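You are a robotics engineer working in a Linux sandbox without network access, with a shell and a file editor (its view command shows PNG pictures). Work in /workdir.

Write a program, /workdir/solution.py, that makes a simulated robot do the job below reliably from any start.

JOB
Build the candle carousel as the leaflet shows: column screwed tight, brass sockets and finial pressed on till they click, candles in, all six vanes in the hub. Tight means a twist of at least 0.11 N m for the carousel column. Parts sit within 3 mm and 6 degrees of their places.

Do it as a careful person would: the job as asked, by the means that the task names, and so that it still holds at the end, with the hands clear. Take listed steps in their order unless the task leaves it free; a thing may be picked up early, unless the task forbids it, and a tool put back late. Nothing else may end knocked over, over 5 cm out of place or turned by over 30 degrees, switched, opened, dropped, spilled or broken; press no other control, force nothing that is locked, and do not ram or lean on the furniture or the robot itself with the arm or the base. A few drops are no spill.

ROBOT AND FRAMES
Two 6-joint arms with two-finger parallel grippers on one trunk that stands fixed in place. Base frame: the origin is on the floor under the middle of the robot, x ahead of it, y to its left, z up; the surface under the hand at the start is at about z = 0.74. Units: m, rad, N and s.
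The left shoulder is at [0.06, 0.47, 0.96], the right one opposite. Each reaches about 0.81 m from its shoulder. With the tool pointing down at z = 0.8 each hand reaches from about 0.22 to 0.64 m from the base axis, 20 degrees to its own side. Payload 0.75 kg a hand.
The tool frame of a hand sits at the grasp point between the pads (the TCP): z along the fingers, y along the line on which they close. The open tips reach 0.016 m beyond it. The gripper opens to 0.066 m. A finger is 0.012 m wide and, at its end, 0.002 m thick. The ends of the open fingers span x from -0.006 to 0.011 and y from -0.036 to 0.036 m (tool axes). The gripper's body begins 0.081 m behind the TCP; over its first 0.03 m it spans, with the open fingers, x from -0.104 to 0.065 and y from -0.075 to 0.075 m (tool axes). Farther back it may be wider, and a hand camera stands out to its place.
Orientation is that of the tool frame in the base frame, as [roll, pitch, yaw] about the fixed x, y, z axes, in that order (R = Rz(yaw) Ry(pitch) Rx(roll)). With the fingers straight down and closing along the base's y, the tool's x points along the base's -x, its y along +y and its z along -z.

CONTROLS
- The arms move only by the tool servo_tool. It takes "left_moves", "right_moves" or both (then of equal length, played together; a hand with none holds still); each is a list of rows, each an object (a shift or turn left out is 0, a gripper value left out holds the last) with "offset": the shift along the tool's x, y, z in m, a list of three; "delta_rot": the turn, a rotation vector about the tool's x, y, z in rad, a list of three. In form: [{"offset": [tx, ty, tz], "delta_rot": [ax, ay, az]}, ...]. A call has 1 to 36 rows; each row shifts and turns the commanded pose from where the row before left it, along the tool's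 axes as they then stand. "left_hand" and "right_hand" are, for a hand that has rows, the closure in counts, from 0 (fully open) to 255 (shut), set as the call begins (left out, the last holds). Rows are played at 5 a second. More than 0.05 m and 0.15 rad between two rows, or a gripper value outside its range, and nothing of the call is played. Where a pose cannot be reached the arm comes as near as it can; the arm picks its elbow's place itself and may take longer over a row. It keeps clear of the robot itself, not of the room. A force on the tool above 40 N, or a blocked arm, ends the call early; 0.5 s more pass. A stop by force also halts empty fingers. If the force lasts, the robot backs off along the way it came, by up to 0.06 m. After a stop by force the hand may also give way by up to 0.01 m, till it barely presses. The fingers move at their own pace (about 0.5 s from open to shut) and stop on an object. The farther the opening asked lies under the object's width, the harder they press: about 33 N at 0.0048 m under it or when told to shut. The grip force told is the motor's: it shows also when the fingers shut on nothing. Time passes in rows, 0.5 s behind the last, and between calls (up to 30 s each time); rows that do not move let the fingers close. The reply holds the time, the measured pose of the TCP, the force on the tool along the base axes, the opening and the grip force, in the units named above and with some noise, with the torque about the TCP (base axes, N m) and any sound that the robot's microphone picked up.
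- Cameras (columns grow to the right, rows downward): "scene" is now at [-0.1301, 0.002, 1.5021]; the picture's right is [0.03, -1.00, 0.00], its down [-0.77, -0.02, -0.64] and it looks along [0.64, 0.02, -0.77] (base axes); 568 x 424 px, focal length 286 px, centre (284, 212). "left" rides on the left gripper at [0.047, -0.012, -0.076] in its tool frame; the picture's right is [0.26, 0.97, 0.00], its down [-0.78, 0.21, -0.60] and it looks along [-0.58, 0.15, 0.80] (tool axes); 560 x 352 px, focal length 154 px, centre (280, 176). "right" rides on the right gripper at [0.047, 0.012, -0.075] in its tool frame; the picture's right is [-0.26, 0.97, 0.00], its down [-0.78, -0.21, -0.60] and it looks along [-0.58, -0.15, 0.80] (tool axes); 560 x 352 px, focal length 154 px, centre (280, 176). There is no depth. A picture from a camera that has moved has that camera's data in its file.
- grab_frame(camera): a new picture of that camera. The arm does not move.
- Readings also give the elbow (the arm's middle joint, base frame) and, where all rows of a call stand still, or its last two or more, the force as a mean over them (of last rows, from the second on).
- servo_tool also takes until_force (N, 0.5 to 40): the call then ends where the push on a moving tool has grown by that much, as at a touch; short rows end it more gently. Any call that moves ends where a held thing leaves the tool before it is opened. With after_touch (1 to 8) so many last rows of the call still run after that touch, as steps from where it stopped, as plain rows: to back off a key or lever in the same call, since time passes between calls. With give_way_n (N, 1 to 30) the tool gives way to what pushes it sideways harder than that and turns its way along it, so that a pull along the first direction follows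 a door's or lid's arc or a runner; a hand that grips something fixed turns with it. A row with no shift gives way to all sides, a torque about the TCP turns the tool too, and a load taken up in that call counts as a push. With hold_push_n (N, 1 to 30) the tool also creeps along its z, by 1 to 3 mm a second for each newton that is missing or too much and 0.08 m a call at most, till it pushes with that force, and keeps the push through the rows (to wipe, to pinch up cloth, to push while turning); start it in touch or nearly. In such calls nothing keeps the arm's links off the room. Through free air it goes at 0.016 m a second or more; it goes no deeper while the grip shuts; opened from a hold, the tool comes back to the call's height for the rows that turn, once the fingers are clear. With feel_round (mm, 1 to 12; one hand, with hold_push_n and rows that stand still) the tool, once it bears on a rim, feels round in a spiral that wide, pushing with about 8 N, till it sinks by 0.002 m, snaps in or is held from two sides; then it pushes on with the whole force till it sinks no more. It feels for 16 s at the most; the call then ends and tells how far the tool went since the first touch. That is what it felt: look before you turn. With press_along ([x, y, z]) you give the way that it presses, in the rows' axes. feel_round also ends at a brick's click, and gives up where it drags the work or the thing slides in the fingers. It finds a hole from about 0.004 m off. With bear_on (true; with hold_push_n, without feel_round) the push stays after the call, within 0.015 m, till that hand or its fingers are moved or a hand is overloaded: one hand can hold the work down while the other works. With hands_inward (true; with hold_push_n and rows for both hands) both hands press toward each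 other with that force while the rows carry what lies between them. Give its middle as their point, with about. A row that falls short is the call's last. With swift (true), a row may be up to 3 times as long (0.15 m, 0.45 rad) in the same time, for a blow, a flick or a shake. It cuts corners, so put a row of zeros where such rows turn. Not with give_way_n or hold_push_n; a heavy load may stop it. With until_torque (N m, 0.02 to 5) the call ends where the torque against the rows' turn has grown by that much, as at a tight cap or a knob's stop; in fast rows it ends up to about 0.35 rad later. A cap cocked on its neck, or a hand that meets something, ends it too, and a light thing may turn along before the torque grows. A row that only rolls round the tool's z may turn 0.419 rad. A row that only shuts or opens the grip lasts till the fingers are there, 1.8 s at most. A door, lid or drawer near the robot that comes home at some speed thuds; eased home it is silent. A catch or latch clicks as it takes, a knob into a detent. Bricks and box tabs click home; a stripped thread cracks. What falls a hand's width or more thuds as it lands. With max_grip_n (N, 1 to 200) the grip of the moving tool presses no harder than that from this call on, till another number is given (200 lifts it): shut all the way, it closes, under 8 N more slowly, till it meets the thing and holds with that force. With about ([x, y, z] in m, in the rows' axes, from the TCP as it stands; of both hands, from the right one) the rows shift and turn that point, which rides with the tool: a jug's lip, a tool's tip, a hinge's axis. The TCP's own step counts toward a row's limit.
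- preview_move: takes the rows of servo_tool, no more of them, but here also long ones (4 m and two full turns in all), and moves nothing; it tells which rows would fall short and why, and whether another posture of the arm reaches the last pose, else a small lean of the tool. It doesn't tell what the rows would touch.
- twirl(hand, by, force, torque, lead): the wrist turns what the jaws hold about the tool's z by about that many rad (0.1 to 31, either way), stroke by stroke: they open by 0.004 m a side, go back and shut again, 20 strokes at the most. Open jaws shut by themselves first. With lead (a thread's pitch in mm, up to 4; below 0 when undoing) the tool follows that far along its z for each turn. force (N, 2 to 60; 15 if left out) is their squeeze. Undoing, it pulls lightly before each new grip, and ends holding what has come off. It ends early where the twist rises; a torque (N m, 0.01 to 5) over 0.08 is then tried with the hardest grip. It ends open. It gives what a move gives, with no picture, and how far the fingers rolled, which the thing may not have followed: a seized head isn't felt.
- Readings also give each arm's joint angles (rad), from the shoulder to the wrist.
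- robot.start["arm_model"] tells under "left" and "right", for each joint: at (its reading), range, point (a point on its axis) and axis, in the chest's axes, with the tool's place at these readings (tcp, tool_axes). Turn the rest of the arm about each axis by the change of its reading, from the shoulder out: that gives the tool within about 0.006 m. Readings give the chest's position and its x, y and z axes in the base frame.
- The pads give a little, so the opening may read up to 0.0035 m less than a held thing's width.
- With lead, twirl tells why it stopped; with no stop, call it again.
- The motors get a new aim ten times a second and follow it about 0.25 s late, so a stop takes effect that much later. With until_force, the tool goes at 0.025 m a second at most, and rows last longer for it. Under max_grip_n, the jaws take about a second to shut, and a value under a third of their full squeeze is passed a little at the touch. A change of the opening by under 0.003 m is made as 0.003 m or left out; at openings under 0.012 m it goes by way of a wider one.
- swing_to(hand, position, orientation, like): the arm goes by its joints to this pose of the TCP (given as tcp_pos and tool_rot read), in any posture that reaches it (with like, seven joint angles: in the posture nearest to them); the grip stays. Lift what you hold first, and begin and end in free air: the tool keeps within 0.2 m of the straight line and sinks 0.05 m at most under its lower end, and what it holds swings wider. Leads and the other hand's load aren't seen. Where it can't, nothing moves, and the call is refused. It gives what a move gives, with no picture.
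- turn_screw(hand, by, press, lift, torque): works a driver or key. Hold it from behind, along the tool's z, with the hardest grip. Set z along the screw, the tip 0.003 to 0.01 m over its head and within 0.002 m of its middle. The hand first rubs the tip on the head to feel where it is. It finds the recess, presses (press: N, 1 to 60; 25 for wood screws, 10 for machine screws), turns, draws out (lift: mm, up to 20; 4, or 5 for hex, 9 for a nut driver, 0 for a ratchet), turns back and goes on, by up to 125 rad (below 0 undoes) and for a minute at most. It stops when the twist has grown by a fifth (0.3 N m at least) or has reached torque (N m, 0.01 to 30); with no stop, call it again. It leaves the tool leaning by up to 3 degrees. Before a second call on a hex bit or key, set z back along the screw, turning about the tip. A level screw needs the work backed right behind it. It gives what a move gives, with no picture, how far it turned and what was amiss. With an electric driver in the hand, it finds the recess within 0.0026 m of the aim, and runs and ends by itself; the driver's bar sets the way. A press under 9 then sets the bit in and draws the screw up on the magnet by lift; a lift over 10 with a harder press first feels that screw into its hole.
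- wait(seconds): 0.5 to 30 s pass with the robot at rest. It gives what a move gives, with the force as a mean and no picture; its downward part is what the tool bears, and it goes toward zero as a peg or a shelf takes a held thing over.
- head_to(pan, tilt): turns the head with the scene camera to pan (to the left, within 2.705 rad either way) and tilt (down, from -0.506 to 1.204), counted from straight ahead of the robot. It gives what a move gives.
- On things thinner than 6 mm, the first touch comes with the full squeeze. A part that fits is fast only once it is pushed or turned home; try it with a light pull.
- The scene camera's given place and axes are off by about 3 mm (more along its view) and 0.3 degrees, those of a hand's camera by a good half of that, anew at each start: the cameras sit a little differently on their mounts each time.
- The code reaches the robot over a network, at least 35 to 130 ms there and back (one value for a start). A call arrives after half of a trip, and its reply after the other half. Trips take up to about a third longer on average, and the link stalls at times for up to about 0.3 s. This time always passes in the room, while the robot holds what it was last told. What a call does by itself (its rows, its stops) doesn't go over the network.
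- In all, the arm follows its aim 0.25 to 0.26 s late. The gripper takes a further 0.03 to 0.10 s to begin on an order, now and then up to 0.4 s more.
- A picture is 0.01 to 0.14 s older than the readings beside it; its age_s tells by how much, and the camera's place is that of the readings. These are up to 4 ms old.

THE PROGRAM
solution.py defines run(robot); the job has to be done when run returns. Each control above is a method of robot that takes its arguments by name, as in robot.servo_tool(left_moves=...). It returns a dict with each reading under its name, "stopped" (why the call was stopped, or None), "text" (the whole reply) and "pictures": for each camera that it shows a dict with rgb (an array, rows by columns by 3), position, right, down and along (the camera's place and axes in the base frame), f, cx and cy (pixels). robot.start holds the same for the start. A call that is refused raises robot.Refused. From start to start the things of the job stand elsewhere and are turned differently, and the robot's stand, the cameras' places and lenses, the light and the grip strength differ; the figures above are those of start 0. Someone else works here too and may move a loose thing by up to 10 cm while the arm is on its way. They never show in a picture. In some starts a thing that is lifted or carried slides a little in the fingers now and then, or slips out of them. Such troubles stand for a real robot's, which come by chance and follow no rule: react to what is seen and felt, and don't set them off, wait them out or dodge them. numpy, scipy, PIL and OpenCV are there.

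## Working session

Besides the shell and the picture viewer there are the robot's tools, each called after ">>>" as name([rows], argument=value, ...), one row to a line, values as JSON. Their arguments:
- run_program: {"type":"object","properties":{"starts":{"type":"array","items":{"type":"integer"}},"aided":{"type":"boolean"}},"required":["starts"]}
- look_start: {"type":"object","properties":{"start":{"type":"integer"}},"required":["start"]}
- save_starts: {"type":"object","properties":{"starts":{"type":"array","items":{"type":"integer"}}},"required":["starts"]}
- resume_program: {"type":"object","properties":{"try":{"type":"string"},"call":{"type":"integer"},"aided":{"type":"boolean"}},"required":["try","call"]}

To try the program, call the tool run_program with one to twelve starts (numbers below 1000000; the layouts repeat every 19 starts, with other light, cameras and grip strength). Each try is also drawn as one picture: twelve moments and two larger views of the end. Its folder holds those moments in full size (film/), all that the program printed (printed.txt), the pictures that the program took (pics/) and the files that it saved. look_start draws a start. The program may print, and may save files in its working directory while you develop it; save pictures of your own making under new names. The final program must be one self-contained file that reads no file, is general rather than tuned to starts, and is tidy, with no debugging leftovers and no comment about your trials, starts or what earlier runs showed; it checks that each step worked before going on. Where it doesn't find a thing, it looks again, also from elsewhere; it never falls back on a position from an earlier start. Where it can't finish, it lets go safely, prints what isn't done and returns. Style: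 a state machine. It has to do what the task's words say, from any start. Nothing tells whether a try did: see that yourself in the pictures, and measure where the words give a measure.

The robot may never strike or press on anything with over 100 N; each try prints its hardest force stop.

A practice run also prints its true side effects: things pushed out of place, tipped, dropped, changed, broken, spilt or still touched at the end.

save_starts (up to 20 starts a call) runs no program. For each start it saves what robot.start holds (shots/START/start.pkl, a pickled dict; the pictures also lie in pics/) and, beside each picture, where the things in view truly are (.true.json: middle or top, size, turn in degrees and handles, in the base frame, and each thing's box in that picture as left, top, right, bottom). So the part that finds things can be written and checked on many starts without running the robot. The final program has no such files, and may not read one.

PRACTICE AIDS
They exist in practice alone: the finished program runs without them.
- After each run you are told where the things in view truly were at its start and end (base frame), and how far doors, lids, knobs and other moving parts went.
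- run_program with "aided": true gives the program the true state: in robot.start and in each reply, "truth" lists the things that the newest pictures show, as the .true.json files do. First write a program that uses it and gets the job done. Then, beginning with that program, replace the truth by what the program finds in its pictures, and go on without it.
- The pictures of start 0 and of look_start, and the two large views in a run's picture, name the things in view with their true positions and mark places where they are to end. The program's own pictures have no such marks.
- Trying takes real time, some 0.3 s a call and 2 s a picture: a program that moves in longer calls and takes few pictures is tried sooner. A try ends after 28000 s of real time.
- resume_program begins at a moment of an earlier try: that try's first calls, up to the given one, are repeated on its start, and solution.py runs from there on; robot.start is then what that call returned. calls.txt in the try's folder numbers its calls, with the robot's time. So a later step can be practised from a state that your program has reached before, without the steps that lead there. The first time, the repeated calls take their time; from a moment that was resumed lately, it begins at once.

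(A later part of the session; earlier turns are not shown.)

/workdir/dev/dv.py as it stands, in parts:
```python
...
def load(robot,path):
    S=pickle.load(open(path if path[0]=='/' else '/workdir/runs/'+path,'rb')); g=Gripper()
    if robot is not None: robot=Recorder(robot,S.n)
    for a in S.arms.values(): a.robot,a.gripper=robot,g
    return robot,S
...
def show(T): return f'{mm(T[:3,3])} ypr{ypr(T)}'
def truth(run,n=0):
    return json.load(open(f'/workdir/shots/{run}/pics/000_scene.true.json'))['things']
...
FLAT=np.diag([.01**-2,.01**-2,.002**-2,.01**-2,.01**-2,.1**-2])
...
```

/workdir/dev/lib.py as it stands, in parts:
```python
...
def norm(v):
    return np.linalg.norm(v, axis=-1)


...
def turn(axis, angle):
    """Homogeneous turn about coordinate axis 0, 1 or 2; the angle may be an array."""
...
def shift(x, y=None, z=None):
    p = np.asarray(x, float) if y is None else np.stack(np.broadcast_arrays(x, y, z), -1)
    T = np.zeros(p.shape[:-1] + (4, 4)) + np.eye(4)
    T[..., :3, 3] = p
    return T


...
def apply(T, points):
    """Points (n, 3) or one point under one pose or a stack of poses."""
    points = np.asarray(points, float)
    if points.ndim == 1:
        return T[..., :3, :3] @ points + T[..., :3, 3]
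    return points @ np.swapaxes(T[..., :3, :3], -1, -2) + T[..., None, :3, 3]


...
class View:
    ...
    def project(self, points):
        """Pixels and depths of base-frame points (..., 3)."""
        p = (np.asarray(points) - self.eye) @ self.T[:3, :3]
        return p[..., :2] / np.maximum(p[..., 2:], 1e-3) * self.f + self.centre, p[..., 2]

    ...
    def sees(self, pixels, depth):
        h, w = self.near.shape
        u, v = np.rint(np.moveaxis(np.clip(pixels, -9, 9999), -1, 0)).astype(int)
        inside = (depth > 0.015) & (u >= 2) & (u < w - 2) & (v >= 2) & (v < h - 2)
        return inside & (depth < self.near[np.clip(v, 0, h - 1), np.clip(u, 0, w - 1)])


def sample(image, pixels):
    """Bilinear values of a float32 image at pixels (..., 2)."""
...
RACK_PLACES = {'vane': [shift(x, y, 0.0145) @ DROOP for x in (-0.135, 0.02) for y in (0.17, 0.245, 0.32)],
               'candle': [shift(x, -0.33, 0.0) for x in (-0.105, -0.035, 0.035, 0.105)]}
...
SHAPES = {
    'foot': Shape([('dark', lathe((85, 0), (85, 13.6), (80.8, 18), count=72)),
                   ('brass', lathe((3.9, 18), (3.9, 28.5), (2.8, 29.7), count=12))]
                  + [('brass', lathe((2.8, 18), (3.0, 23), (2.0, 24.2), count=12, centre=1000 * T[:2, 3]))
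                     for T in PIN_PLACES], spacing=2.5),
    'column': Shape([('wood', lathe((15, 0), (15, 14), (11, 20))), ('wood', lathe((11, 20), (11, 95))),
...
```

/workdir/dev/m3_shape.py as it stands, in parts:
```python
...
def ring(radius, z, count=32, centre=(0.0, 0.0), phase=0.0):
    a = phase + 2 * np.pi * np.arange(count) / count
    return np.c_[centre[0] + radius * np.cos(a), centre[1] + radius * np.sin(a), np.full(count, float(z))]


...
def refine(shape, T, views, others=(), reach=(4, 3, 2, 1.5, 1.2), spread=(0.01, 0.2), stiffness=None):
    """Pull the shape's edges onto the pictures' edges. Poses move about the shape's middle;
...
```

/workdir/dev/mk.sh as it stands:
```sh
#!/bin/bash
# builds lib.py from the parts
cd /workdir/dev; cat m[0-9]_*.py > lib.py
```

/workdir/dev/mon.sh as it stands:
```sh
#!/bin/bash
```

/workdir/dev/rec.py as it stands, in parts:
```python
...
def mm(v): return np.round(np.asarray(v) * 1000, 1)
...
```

>>> run_program(starts=[0,2,5,8,10,12,13])

```text
start 0: the program ran to its end; ended at 102 s after 64 calls; force stops 0; side effects: none; picture: runs/027_start0/film.png
truly, at the start (base frame, m): carousel foot middle [0.553, 0.13, 0.766], turned -90.0 degrees; chime candle middle [0.393, -0.2, 0.79], turned -90.0 degrees; chime candle middle [0.463, -0.2, 0.79], turned -90.0 degrees; chime candle middle [0.533, -0.2, 0.79], turned -90.0 degrees; chime candle middle [0.603, -0.2, 0.79], turned -90.0 degrees; fan hub middle [0.371, 0.096, 0.761], turned -13.0 degrees; fan vane middle [0.365, 0.188, 0.753], turned 10.0 degrees; fan vane middle [0.413, 0.375, 0.764], turned 0.0 degrees; fan vane middle [0.413, 0.3, 0.764], turned 0.0 degrees; fan vane middle [0.568, 0.45, 0.764], turned 0.0 degrees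; fan vane middle [0.568, 0.375, 0.764], turned 0.0 degrees; fan vane middle [0.568, 0.3, 0.764], turned 0.0 degrees; carousel column middle [0.429, -0.077, 0.765], turned -164.0 degrees; candle socket middle [0.359, -0.102, 0.763], turned -11.0 degrees; candle socket middle [0.314, -0.26, 0.753], turned -86.0 degrees; candle socket middle [0.564, -0.067, 0.763], turned 2.0 degrees
truly, at the end (base frame, m): carousel foot middle [0.553, 0.13, 0.766], turned -90.0 degrees; chime candle middle [0.393, -0.2, 0.79], turned -90.0 degrees; chime candle middle [0.463, -0.2, 0.79], turned -90.0 degrees; chime candle middle [0.533, -0.2, 0.79], turned -90.0 degrees; chime candle middle [0.603, -0.2, 0.79], turned -90.0 degrees; fan hub middle [0.371, 0.096, 0.761], turned -13.0 degrees; fan vane middle [0.365, 0.188, 0.753], turned 10.0 degrees; fan vane middle [0.413, 0.375, 0.764], turned 0.0 degrees; fan vane middle [0.413, 0.3, 0.764], turned 0.0 degrees; fan vane middle [0.568, 0.45, 0.764], turned 0.0 degrees; fan vane middle [0.568, 0.375, 0.764], turned 0.0 degrees; fan vane middle [0.568, 0.3, 0.764], turned 0.0 degrees; carousel column middle [0.429, -0.077, 0.765], turned -164.0 degrees; candle socket middle [0.359, -0.102, 0.763], turned -11.0 degrees; candle socket middle [0.314, -0.26, 0.753], turned -86.0 degrees; candle socket middle [0.564, -0.067, 0.763], turned 2.0 degrees
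survey 64.19917941093445
cal 47.96554255485535 {'left': 419, 'right': 1042, 'scene': 51} 0.1720076243763173
saved state.pkl at call 64

start 2: the program ran to its end; ended at 104 s after 64 calls; force stops 0; side effects: none; picture: runs/027_start2/film.png
truly, at the start (base frame, m): carousel foot middle [0.503, 0.044, 0.766], turned -90.0 degrees; chime candle middle [0.342, -0.285, 0.79], turned -90.0 degrees; chime candle middle [0.412, -0.285, 0.79], turned -90.0 degrees; chime candle middle [0.482, -0.285, 0.79], turned -90.0 degrees; chime candle middle [0.552, -0.286, 0.79], turned -90.0 degrees; fan hub middle [0.327, -0.056, 0.761], turned -5.0 degrees; fan vane middle [0.441, 0.498, 0.746], turned -10.0 degrees; fan vane middle [0.364, 0.29, 0.764], turned 0.0 degrees; fan vane middle [0.303, 0.138, 0.753], turned -37.0 degrees; fan vane middle [0.337, 0.418, 0.753], turned -154.0 degrees; fan vane middle [0.519, 0.289, 0.764], turned 0.0 degrees; fan vane middle [0.519, 0.214, 0.764], turned 0.0 degrees; carousel column middle [0.592, -0.082, 0.764], turned 150.0 degrees; candle socket middle [0.656, -0.231, 0.753], turned -114.0 degrees; candle socket middle [0.293, -0.129, 0.763], turned 177.0 degrees; candle socket middle [0.328, -0.184, 0.763], turned -109.0 degrees
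truly, at the end (base frame, m): carousel foot middle [0.503, 0.044, 0.766], turned -90.0 degrees; chime candle middle [0.342, -0.285, 0.79], turned -90.0 degrees; chime candle middle [0.412, -0.285, 0.79], turned -90.0 degrees; chime candle middle [0.482, -0.285, 0.79], turned -90.0 degrees; chime candle middle [0.552, -0.286, 0.79], turned -90.0 degrees; fan hub middle [0.327, -0.056, 0.761], turned -5.0 degrees; fan vane middle [0.441, 0.498, 0.746], turned -10.0 degrees; fan vane middle [0.364, 0.29, 0.764], turned 0.0 degrees; fan vane middle [0.303, 0.138, 0.753], turned -37.0 degrees; fan vane middle [0.337, 0.418, 0.753], turned -154.0 degrees; fan vane middle [0.519, 0.289, 0.764], turned 0.0 degrees; fan vane middle [0.519, 0.214, 0.764], turned 0.0 degrees; carousel column middle [0.592, -0.082, 0.764], turned 150.0 degrees; candle socket middle [0.656, -0.231, 0.753], turned -114.0 degrees; candle socket middle [0.293, -0.129, 0.763], turned 177.0 degrees; candle socket middle [0.328, -0.184, 0.763], turned -109.0 degrees
survey 66.84429097175598
cal 60.01184010505676 {'left': 677, 'right': 685, 'scene': 46} 0.18228338194581142
saved state.pkl at call 64

start 5: the program ran to its end; ended at 104 s after 64 calls; force stops 0; side effects: none; picture: runs/027_start5/film.png
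truly, at the start (base frame, m): carousel foot middle [0.553, 0.03, 0.766], turned -90.0 degrees; chime candle middle [0.393, -0.3, 0.79], turned -90.0 degrees; chime candle middle [0.463, -0.3, 0.79], turned -90.0 degrees; chime candle middle [0.533, -0.3, 0.79], turned -90.0 degrees; chime candle middle [0.603, -0.3, 0.79], turned -90.0 degrees; fan hub middle [0.517, -0.219, 0.761], turned 114.0 degrees; fan vane middle [0.413, 0.35, 0.764], turned 0.0 degrees; fan vane middle [0.413, 0.275, 0.764], turned 0.0 degrees; fan vane middle [0.358, 0.176, 0.756], turned 15.0 degrees; fan vane middle [0.565, 0.427, 0.75], turned -177.0 degrees; fan vane middle [0.412, 0.46, 0.746], turned 141.0 degrees; fan vane middle [0.568, 0.2, 0.764], turned 0.0 degrees; carousel column middle [0.34, -0.17, 0.762], turned 84.0 degrees; candle socket middle [0.307, 0.059, 0.753], turned -150.0 degrees; candle socket middle [0.657, -0.377, 0.753], turned 171.0 degrees; candle socket middle [0.559, -0.132, 0.763], turned -15.0 degrees
truly, at the end (base frame, m): carousel foot middle [0.553, 0.03, 0.766], turned -90.0 degrees; chime candle middle [0.393, -0.3, 0.79], turned -90.0 degrees; chime candle middle [0.463, -0.3, 0.79], turned -90.0 degrees; chime candle middle [0.533, -0.3, 0.79], turned -90.0 degrees; chime candle middle [0.603, -0.3, 0.79], turned -90.0 degrees; fan hub middle [0.517, -0.219, 0.761], turned 114.0 degrees; fan vane middle [0.413, 0.35, 0.764], turned 0.0 degrees; fan vane middle [0.413, 0.275, 0.764], turned 0.0 degrees; fan vane middle [0.358, 0.176, 0.756], turned 15.0 degrees; fan vane middle [0.565, 0.427, 0.75], turned -177.0 degrees; fan vane middle [0.412, 0.46, 0.746], turned 141.0 degrees; fan vane middle [0.568, 0.2, 0.764], turned 0.0 degrees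; carousel column middle [0.34, -0.17, 0.762], turned 84.0 degrees; candle socket middle [0.307, 0.059, 0.753], turned -150.0 degrees; candle socket middle [0.657, -0.377, 0.753], turned 171.0 degrees; candle socket middle [0.559, -0.132, 0.763], turned -15.0 degrees
survey 66.24075102806091
cal 52.6468870639801 {'left': 554, 'right': 505, 'scene': 20} 0.2098343991488103
saved state.pkl at call 64

start 8: the program ran to its end; ended at 100 s after 64 calls; force stops 0; side effects: none; picture: runs/027_start8/film.png
truly, at the start (base frame, m): carousel foot middle [0.559, 0.143, 0.766], turned -90.0 degrees; chime candle middle [0.396, -0.186, 0.79], turned -90.0 degrees; chime candle middle [0.466, -0.186, 0.79], turned -90.0 degrees; chime candle middle [0.536, -0.187, 0.79], turned -90.0 degrees; chime candle middle [0.606, -0.187, 0.79], turned -90.0 degrees; fan hub middle [0.401, -0.003, 0.761], turned -65.0 degrees; fan vane middle [0.349, 0.491, 0.751], turned 43.0 degrees; fan vane middle [0.42, 0.389, 0.764], turned 0.0 degrees; fan vane middle [0.31, 0.251, 0.746], turned -97.0 degrees; fan vane middle [0.576, 0.463, 0.764], turned 0.0 degrees; fan vane middle [0.575, 0.388, 0.764], turned 0.0 degrees; fan vane middle [0.575, 0.313, 0.764], turned 0.0 degrees; carousel column middle [0.549, -0.348, 0.754], turned -81.0 degrees; candle socket middle [0.512, -0.017, 0.763], turned -48.0 degrees; candle socket middle [0.605, -0.148, 0.763], turned 99.0 degrees; candle socket middle [0.4, -0.297, 0.753], turned 122.0 degrees
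truly, at the end (base frame, m): carousel foot middle [0.559, 0.143, 0.766], turned -90.0 degrees; chime candle middle [0.396, -0.186, 0.79], turned -90.0 degrees; chime candle middle [0.466, -0.186, 0.79], turned -90.0 degrees; chime candle middle [0.536, -0.187, 0.79], turned -90.0 degrees; chime candle middle [0.606, -0.187, 0.79], turned -90.0 degrees; fan hub middle [0.401, -0.003, 0.761], turned -65.0 degrees; fan vane middle [0.349, 0.491, 0.751], turned 43.0 degrees; fan vane middle [0.42, 0.389, 0.764], turned 0.0 degrees; fan vane middle [0.31, 0.251, 0.746], turned -97.0 degrees; fan vane middle [0.576, 0.463, 0.764], turned 0.0 degrees; fan vane middle [0.575, 0.388, 0.764], turned 0.0 degrees; fan vane middle [0.575, 0.313, 0.764], turned 0.0 degrees; carousel column middle [0.549, -0.348, 0.754], turned -81.0 degrees; candle socket middle [0.512, -0.017, 0.763], turned -48.0 degrees; candle socket middle [0.605, -0.148, 0.763], turned 99.0 degrees; candle socket middle [0.4, -0.297, 0.753], turned 122.0 degrees
survey 65.51019763946533
cal 60.57789707183838 {'left': 355, 'right': 714, 'scene': 37} 0.2112716571777723
saved state.pkl at call 64

start 10: the program ran to its end; ended at 109 s after 64 calls; force stops 0; side effects: none; picture: runs/027_start10/film.png
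truly, at the start (base frame, m): carousel foot middle [0.493, 0.079, 0.766], turned -88.0 degrees; chime candle middle [0.344, -0.256, 0.79], turned -88.0 degrees; chime candle middle [0.414, -0.254, 0.79], turned -88.0 degrees; chime candle middle [0.484, -0.251, 0.79], turned -88.0 degrees; chime candle middle [0.554, -0.249, 0.79], turned -88.0 degrees; fan hub middle [0.34, 0.135, 0.761], turned -12.0 degrees; fan vane middle [0.342, 0.394, 0.764], turned 2.0 degrees; fan vane middle [0.345, 0.32, 0.764], turned 2.0 degrees; fan vane middle [0.347, 0.244, 0.764], turned 2.0 degrees; fan vane middle [0.582, 0.393, 0.751], turned 152.0 degrees; fan vane middle [0.5, 0.325, 0.764], turned 2.0 degrees; fan vane middle [0.502, 0.25, 0.764], turned 2.0 degrees; carousel column middle [0.4, -0.33, 0.755], turned 166.0 degrees; candle socket middle [0.32, -0.293, 0.763], turned 81.0 degrees; candle socket middle [0.561, -0.338, 0.753], turned 4.0 degrees; candle socket middle [0.332, 0.039, 0.763], turned 14.0 degrees
truly, at the end (base frame, m): carousel foot middle [0.493, 0.079, 0.766], turned -88.0 degrees; chime candle middle [0.344, -0.256, 0.79], turned -88.0 degrees; chime candle middle [0.414, -0.254, 0.79], turned -88.0 degrees; chime candle middle [0.484, -0.251, 0.79], turned -88.0 degrees; chime candle middle [0.554, -0.249, 0.79], turned -88.0 degrees; fan hub middle [0.34, 0.135, 0.761], turned -12.0 degrees; fan vane middle [0.342, 0.394, 0.764], turned 2.0 degrees; fan vane middle [0.345, 0.32, 0.764], turned 2.0 degrees; fan vane middle [0.347, 0.244, 0.764], turned 2.0 degrees; fan vane middle [0.582, 0.393, 0.751], turned 152.0 degrees; fan vane middle [0.5, 0.325, 0.764], turned 2.0 degrees; fan vane middle [0.502, 0.25, 0.764], turned 2.0 degrees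; carousel column middle [0.4, -0.33, 0.755], turned 166.0 degrees; candle socket middle [0.32, -0.293, 0.763], turned 81.0 degrees; candle socket middle [0.561, -0.338, 0.753], turned 4.0 degrees; candle socket middle [0.332, 0.039, 0.763], turned 14.0 degrees
survey 69.24875068664551
cal 58.63985276222229 {'left': 646, 'right': 739, 'scene': 40} 0.19915665604390093
saved state.pkl at call 64

start 12: the program ran to its end; ended at 102 s after 64 calls; force stops 0; side effects: none; picture: runs/027_start12/film.png
truly, at the start (base frame, m): carousel foot middle [0.553, 0.03, 0.766], turned -90.0 degrees; chime candle middle [0.393, -0.3, 0.79], turned -90.0 degrees; chime candle middle [0.463, -0.3, 0.79], turned -90.0 degrees; chime candle middle [0.533, -0.3, 0.79], turned -90.0 degrees; chime candle middle [0.603, -0.3, 0.79], turned -90.0 degrees; fan hub middle [0.477, -0.386, 0.75], turned -151.0 degrees; fan vane middle [0.32, 0.337, 0.747], turned 87.0 degrees; fan vane middle [0.342, 0.057, 0.753], turned -67.0 degrees; fan vane middle [0.323, 0.194, 0.751], turned 67.0 degrees; fan vane middle [0.568, 0.35, 0.764], turned 0.0 degrees; fan vane middle [0.568, 0.275, 0.764], turned 0.0 degrees; fan vane middle [0.568, 0.2, 0.764], turned 0.0 degrees; carousel column middle [0.646, -0.098, 0.764], turned 142.0 degrees; candle socket middle [0.308, -0.178, 0.753], turned 88.0 degrees; candle socket middle [0.463, -0.15, 0.763], turned 47.0 degrees; candle socket middle [0.373, -0.125, 0.763], turned 177.0 degrees
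truly, at the end (base frame, m): carousel foot middle [0.553, 0.03, 0.766], turned -90.0 degrees; chime candle middle [0.393, -0.3, 0.79], turned -90.0 degrees; chime candle middle [0.463, -0.3, 0.79], turned -90.0 degrees; chime candle middle [0.533, -0.3, 0.79], turned -90.0 degrees; chime candle middle [0.603, -0.3, 0.79], turned -90.0 degrees; fan hub middle [0.477, -0.386, 0.75], turned -151.0 degrees; fan vane middle [0.32, 0.337, 0.747], turned 87.0 degrees; fan vane middle [0.342, 0.057, 0.753], turned -67.0 degrees; fan vane middle [0.323, 0.194, 0.751], turned 67.0 degrees; fan vane middle [0.568, 0.35, 0.764], turned 0.0 degrees; fan vane middle [0.568, 0.275, 0.764], turned 0.0 degrees; fan vane middle [0.568, 0.2, 0.764], turned 0.0 degrees; carousel column middle [0.646, -0.098, 0.764], turned 142.0 degrees; candle socket middle [0.308, -0.178, 0.753], turned 88.0 degrees; candle socket middle [0.463, -0.15, 0.763], turned 47.0 degrees; candle socket middle [0.373, -0.125, 0.763], turned 177.0 degrees
survey 66.00166726112366
cal 57.42085886001587 {'left': 657, 'right': 930, 'scene': 40} 0.18148478665433138
saved state.pkl at call 64

start 13: the program ran to its end; ended at 109 s after 65 calls; force stops 0; side effects: none; picture: runs/027_start13/film.png
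truly, at the start (base frame, m): carousel foot middle [0.558, 0.138, 0.766], turned -90.0 degrees; chime candle middle [0.396, -0.191, 0.79], turned -90.0 degrees; chime candle middle [0.466, -0.191, 0.79], turned -90.0 degrees; chime candle middle [0.536, -0.192, 0.79], turned -90.0 degrees; chime candle middle [0.606, -0.192, 0.79], turned -90.0 degrees; fan hub middle [0.375, -0.275, 0.755], turned 28.0 degrees; fan vane middle [0.368, 0.556, 0.751], turned 0.0 degrees; fan vane middle [0.419, 0.384, 0.764], turned 0.0 degrees; fan vane middle [0.419, 0.309, 0.764], turned 0.0 degrees; fan vane middle [0.575, 0.458, 0.764], turned 0.0 degrees; fan vane middle [0.62, 0.507, 0.753], turned 174.0 degrees; fan vane middle [0.574, 0.308, 0.764], turned 0.0 degrees; carousel column middle [0.359, 0.046, 0.764], turned -178.0 degrees; candle socket middle [0.377, 0.196, 0.763], turned -16.0 degrees; candle socket middle [0.534, -0.292, 0.753], turned 105.0 degrees; candle socket middle [0.651, -0.24, 0.763], turned 70.0 degrees
truly, at the end (base frame, m): carousel foot middle [0.558, 0.138, 0.766], turned -90.0 degrees; chime candle middle [0.396, -0.191, 0.79], turned -90.0 degrees; chime candle middle [0.466, -0.191, 0.79], turned -90.0 degrees; chime candle middle [0.536, -0.192, 0.79], turned -90.0 degrees; chime candle middle [0.606, -0.192, 0.79], turned -90.0 degrees; fan hub middle [0.375, -0.275, 0.755], turned 28.0 degrees; fan vane middle [0.368, 0.556, 0.751], turned 0.0 degrees; fan vane middle [0.419, 0.384, 0.764], turned 0.0 degrees; fan vane middle [0.419, 0.309, 0.764], turned 0.0 degrees; fan vane middle [0.575, 0.458, 0.764], turned 0.0 degrees; fan vane middle [0.62, 0.507, 0.753], turned 174.0 degrees; fan vane middle [0.574, 0.308, 0.764], turned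 0.0 degrees; carousel column middle [0.359, 0.046, 0.764], turned -178.0 degrees; candle socket middle [0.377, 0.196, 0.763], turned -16.0 degrees; candle socket middle [0.534, -0.292, 0.753], turned 105.0 degrees; candle socket middle [0.651, -0.24, 0.763], turned 70.0 degrees
survey 69.40113162994385
cal 49.42799663543701 {'left': 358, 'right': 957, 'scene': 13} 0.19624375768085775
saved state.pkl at call 65
```

```bash
cat /workdir/v/mon.txt | cut -c1-110
```

```text
cat: /workdir/v/mon.txt: No such file or directory
```

```bash
cd /workdir/dev; (nohup bash mon.sh >/workdir/v/mon.err 2>&1 &); cat >> dv.py <<'EOF'
import glob
def surveys(): return sorted([p.split('/')[-2] for p in glob.glob('/workdir/runs/02[67]_start*/state.pkl')],key=lambda r:int(r.split('start')[1]))
def true_things(run): return truth(int(run.split('start')[1]))
EOF
cat > t_mat.py <<'EOF'
from dv import *
out={}
for run in surveys():
    _,S=load(None,run+'/state.pkl'); V=S.V[1:]
    f=refine(SHAPES['mat'],S.mat,V,reach=(12,9,7,5,4,3,2,1.5,1.2),spread=(.02,.05)); g=refine(SHAPES['racks'],f.T,V); M=f.T
    tr=true_things(run); ft=[t for t in tr if 'foot' in t['name']][0]; F=refine(SHAPES['foot'],shift(*ft['centre'][:2],.751)@turn(2,np.radians(ft['yaw'])),V,reach=(6,4,3,2,1.5))
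    print(run,show(f.T),round(f.score,2),'racks',mm(g.T[:3,3]-f.T[:3,3]),round(g.score,2),'foot err',mm(F.T[:3,3]-[*ft['centre'][:2],.751]),round(F.score,2))
    grid=lambda us,vs,z: np.array([(u,v,z) for u in us for v in vs])
    P={'green':apply(M,grid(np.arange(-.15,.15,.01),np.arange(-.29,.14,.01),0)),
       'table':apply(M,np.vstack([grid(np.arange(-.18,.05,.01),np.arange(.41,.6,.01),-.01),grid((-.18,.18),np.arange(-.4,.4,.01),-.01)])),
       'wood':apply(M,np.vstack([grid((-.14,-.13,.015,.025),np.arange(.18,.31,.01),.014),grid(np.arange(-.12,.12,.01),(-.32,-.34),.016)])),
       'dark':apply(F.T,grid(np.arange(-.05,.05,.007),np.arange(-.05,.05,.007),.018)),
       'red':np.vstack([apply(M@T,grid((0,),(0,),z)) for T in RACK_PLACES['candle'] for z in np.arange(.02,.06,.004)])}
    B=[];C=[];W=[];D=[]
    for t in tr:
        if 'socket' in t['name'] and t['tilt']==0:
            s=refine(SHAPES['socket'],shift(t['centre'][0],t['centre'][1],t['centre'][2]-.0125),V,stiffness=FLAT); B.append(apply(s.T,np.vstack([ring(.006,z,6) for z in (.009,.014,.02)])))
        if 'vane' in t['name'] and t['tilt']==3:
            T=min((M@T for T in RACK_PLACES['vane']),key=lambda T:norm(apply(T,[.05,0,0])-t['centre'])); C.append(apply(T,grid(np.arange(.06,.095,.004),(0,),.006))); W.append(apply(T,grid(np.arange(.0,.036,.004),(0,),.006)))
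        if 'hub' in t['name']: D.append(t['centre']+ring(.012,0,10))
    for n,l in (('brass',B),('cream',C),('bar',W),('hub',D)):
        if l: P[n]=np.vstack(l)
    for v in V:
        im=np.log(cv2.GaussianBlur(v.rgb.astype(np.float32),(0,0),.7)+12); im=np.dstack([im[...,1],im[...,0]-im[...,1],im[...,2]-im[...,1]]); c={}
        for n,p in P.items():
            px,d=v.project(p); ok=v.sees(px,d)&(norm(p-v.eye)<.4); c[n]=sample(im,px[ok])
        if len(c['green'])<150: continue
        m=np.median(c['green'],0); out.setdefault('matabs',[]).append(m[None])
        for n in c: out.setdefault(n,[]).append(c[n]-m)
out={n:np.vstack(c) for n,c in out.items()}; pickle.dump(out,open('/tmp/col.pkl','wb'))
for n,c in out.items(): print(n,len(c),np.median(c,0).round(2),((np.percentile(c,84,0)-np.percentile(c,16,0))/2).round(2))
im=np.zeros((500,1200,3),np.uint8)+255; cols=dict(green=(0,160,0),table=(0,200,255),wood=(0,100,255),dark=(0,0,0),red=(0,0,255),brass=(255,0,255),cream=(255,100,0),bar=(200,200,0),hub=(120,120,120))
for n,col in cols.items():
    c=out[n][np.random.default_rng(0).integers(len(out[n]),size=900)]
    for g,r,b in c:
        cv2.circle(im,(int(60+r*380),int(80-b*300)),1,col,-1); cv2.circle(im,(int(660+r*380),int(110-g*170)),1,col,-1)
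cv2.imwrite('/workdir/v/a.png',im)
EOF
./mk.sh; python3 t_mat.py
```

```text
027_start0 [502.  125.6 752. ] ypr[-0.4 -0.   0.1] 0.57 racks [ 0.2 -0.2  0.5] 0.59 foot err [ 4.  -5.   1.8] 0.71
026_start1 [450.  -24.7 748.5] ypr[-0.4  0.1  0.4] 0.52 racks [0.3 0.  0.4] 0.55 foot err [ 2.1 -4.9 -1.8] 0.62
027_start2 [453.6  43.5 754.1] ypr[-0.2 -0.2  0.2] 0.47 racks [0.2 0.1 0.4] 0.54 foot err [ 5.5 -0.9  4.2] 0.59
026_start3 [503.4  19.4 757.4] ypr[ 0.8  2.4 -0.2] 0.36 racks [-1.  -0.3 -2. ] 0.43 foot err [8.5 2.6 0.1] 0.44
026_start4 [545.1 176.7 751.9] ypr[-0.4 -0.2  0.1] 0.48 racks [ 0.3 -0.2  0.9] 0.56 foot err [-2.7 -3.6  2.1] 0.62
027_start5 [491.8  30.  748.2] ypr[ 0.1  0.3 -0.3] 0.55 racks [ 0.6 -0.2  0.4] 0.57 foot err [-6.  -0.1 -2.4] 0.66
026_start7 [504.6  32.6 752.7] ypr[ 0.4 -0.4 -0.2] 0.53 racks [ 0.4 -0.1  0.6] 0.59 foot err [6.9 3.  2.6] 0.67
027_start8 [500.1 141.5 751. ] ypr[-0.6 -0.1  0.2] 0.45 racks [ 0.1 -0.3  0.1] 0.48 foot err [-3.7 -1.5  0.5] 0.57
026_start9 [451.2 -73.1 750.8] ypr[-0.4 -0.2  0. ] 0.61 racks [ 0.1 -0.2  0.3] 0.61 foot err [ 3.3 -3.7  0.8] 0.71
027_start10 [439.   77.7 750.3] ypr[2.1 0.1 0. ] 0.49 racks [ 0.1 -0.2  0.2] 0.54 foot err [ 1.1  0.5 -0.2] 0.62
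027_start12 [492.7  30.3 750.6] ypr[ 0.3  0.1 -0. ] 0.5 racks [ 0.2 -0.   0.4] 0.55 foot err [-5.   0.3  0.1] 0.59
027_start13 [500.2 140.5 748.5] ypr[-0.3  0.2  0.1] 0.49 racks [-0.2  0.2  0.3] 0.55 foot err [-2.4  2.2 -2. ] 0.63
026_start18 [444.8  82.2 751.7] ypr[ 0.5  0.2 -0. ] 0.54 racks [-0.3 -0.7 -0. ] 0.58 foot err [-3.3  1.9  1.1] 0.62
matabs 279 [ 5.2   0.05 -0.26] [0.14 0.03 0.03]
green 197734 [0. 0. 0.] [0.4  0.2  0.06]
table 15874 [ 0.08  0.13 -0.12] [0.15 0.05 0.06]
wood 8437 [-0.02  0.23 -0.28] [0.22 0.1  0.09]
dark 39796 [-0.72  0.41 -0.09] [0.15 0.06 0.06]
red 4078 [-1.4   1.44  0.01] [0.27 0.17 0.11]
brass 4833 [-0.63  0.42 -0.89] [0.48 0.21 0.43]
cream 2614 [ 0.32 -0.01  0.12] [0.08 0.02 0.04]
bar 2536 [-0.06  0.23 -0.25] [0.32 0.09 0.1 ]
hub 1207 [-0.83  0.4  -0.07] [0.42 0.06 0.07]
```

View /workdir/v/a.png

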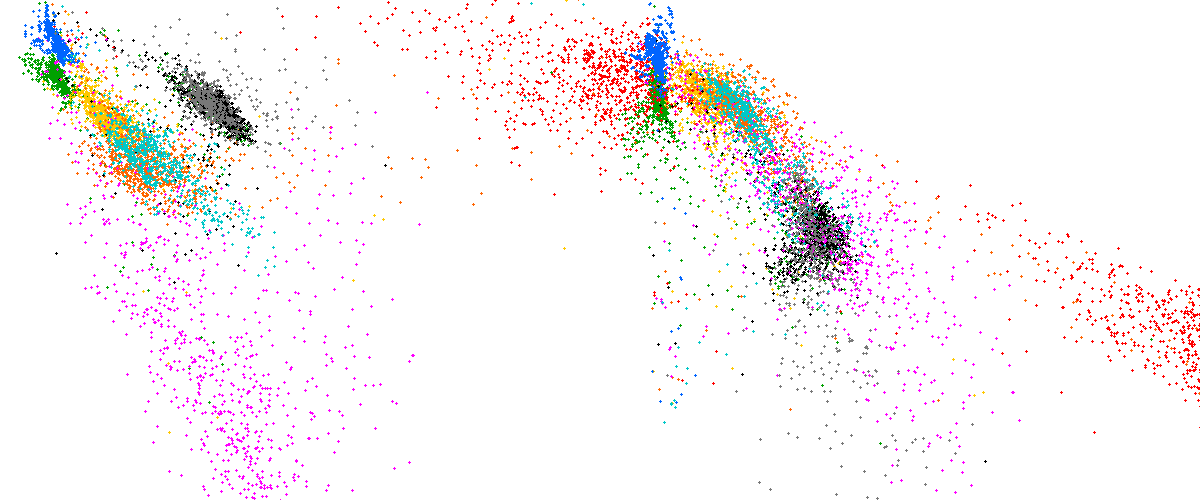

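```bash
cd /workdir; ls dev; wc -l dev/m*.py; ps aux | grep -v grep | grep mon.sh
```

```text
__pycache__
ba.py
base.py
dry.sh
dv.py
e1.py
e2.py
e3.py
e4.py
e5.py
e6.py
e7.py
go.sh
lib.py
m1_kin.py
m2_cal.py
m3_shape.py
m4_world.py
m5_parts.py
m6_arm.py
m7_way.py
mk.sh
mk6.py
mkcal.py
mon.sh
old
old.py
p1.py
p10.py
p2.py
p3.py
p4.py
p5.py
p6.py
p7.py
p8.py
p9.py
plot.py
rec.py
rp.py
s1.py
sheet.py
t1.py
t2.py
t3.py
t4.py
t5.py
t6.py
t_K.py
t_cal.py
t_cal2.py
t_col.py
t_dim1.py
t_dim2.py
t_dim3.py
t_dim4.py
t_dim5.py
t_err.py
t_fing.py
t_fit.py
t_fric.py
t_grip.py
t_ik.py
t_map.py
t_mat.py
t_mount.py
t_ortho.py
t_stat.py
t_steps.py
  190 dev/m1_kin.py
  174 dev/m2_cal.py
  223 dev/m3_shape.py
   44 dev/m4_world.py
   96 dev/m5_parts.py
  166 dev/m6_arm.py
   72 dev/m7_way.py
   12 dev/mk6.py
    9 dev/mkcal.py
  986 total
agent     4727  0.0  0.1   5392  4212 ?        S    13:03   0:00 bash mon.sh
```

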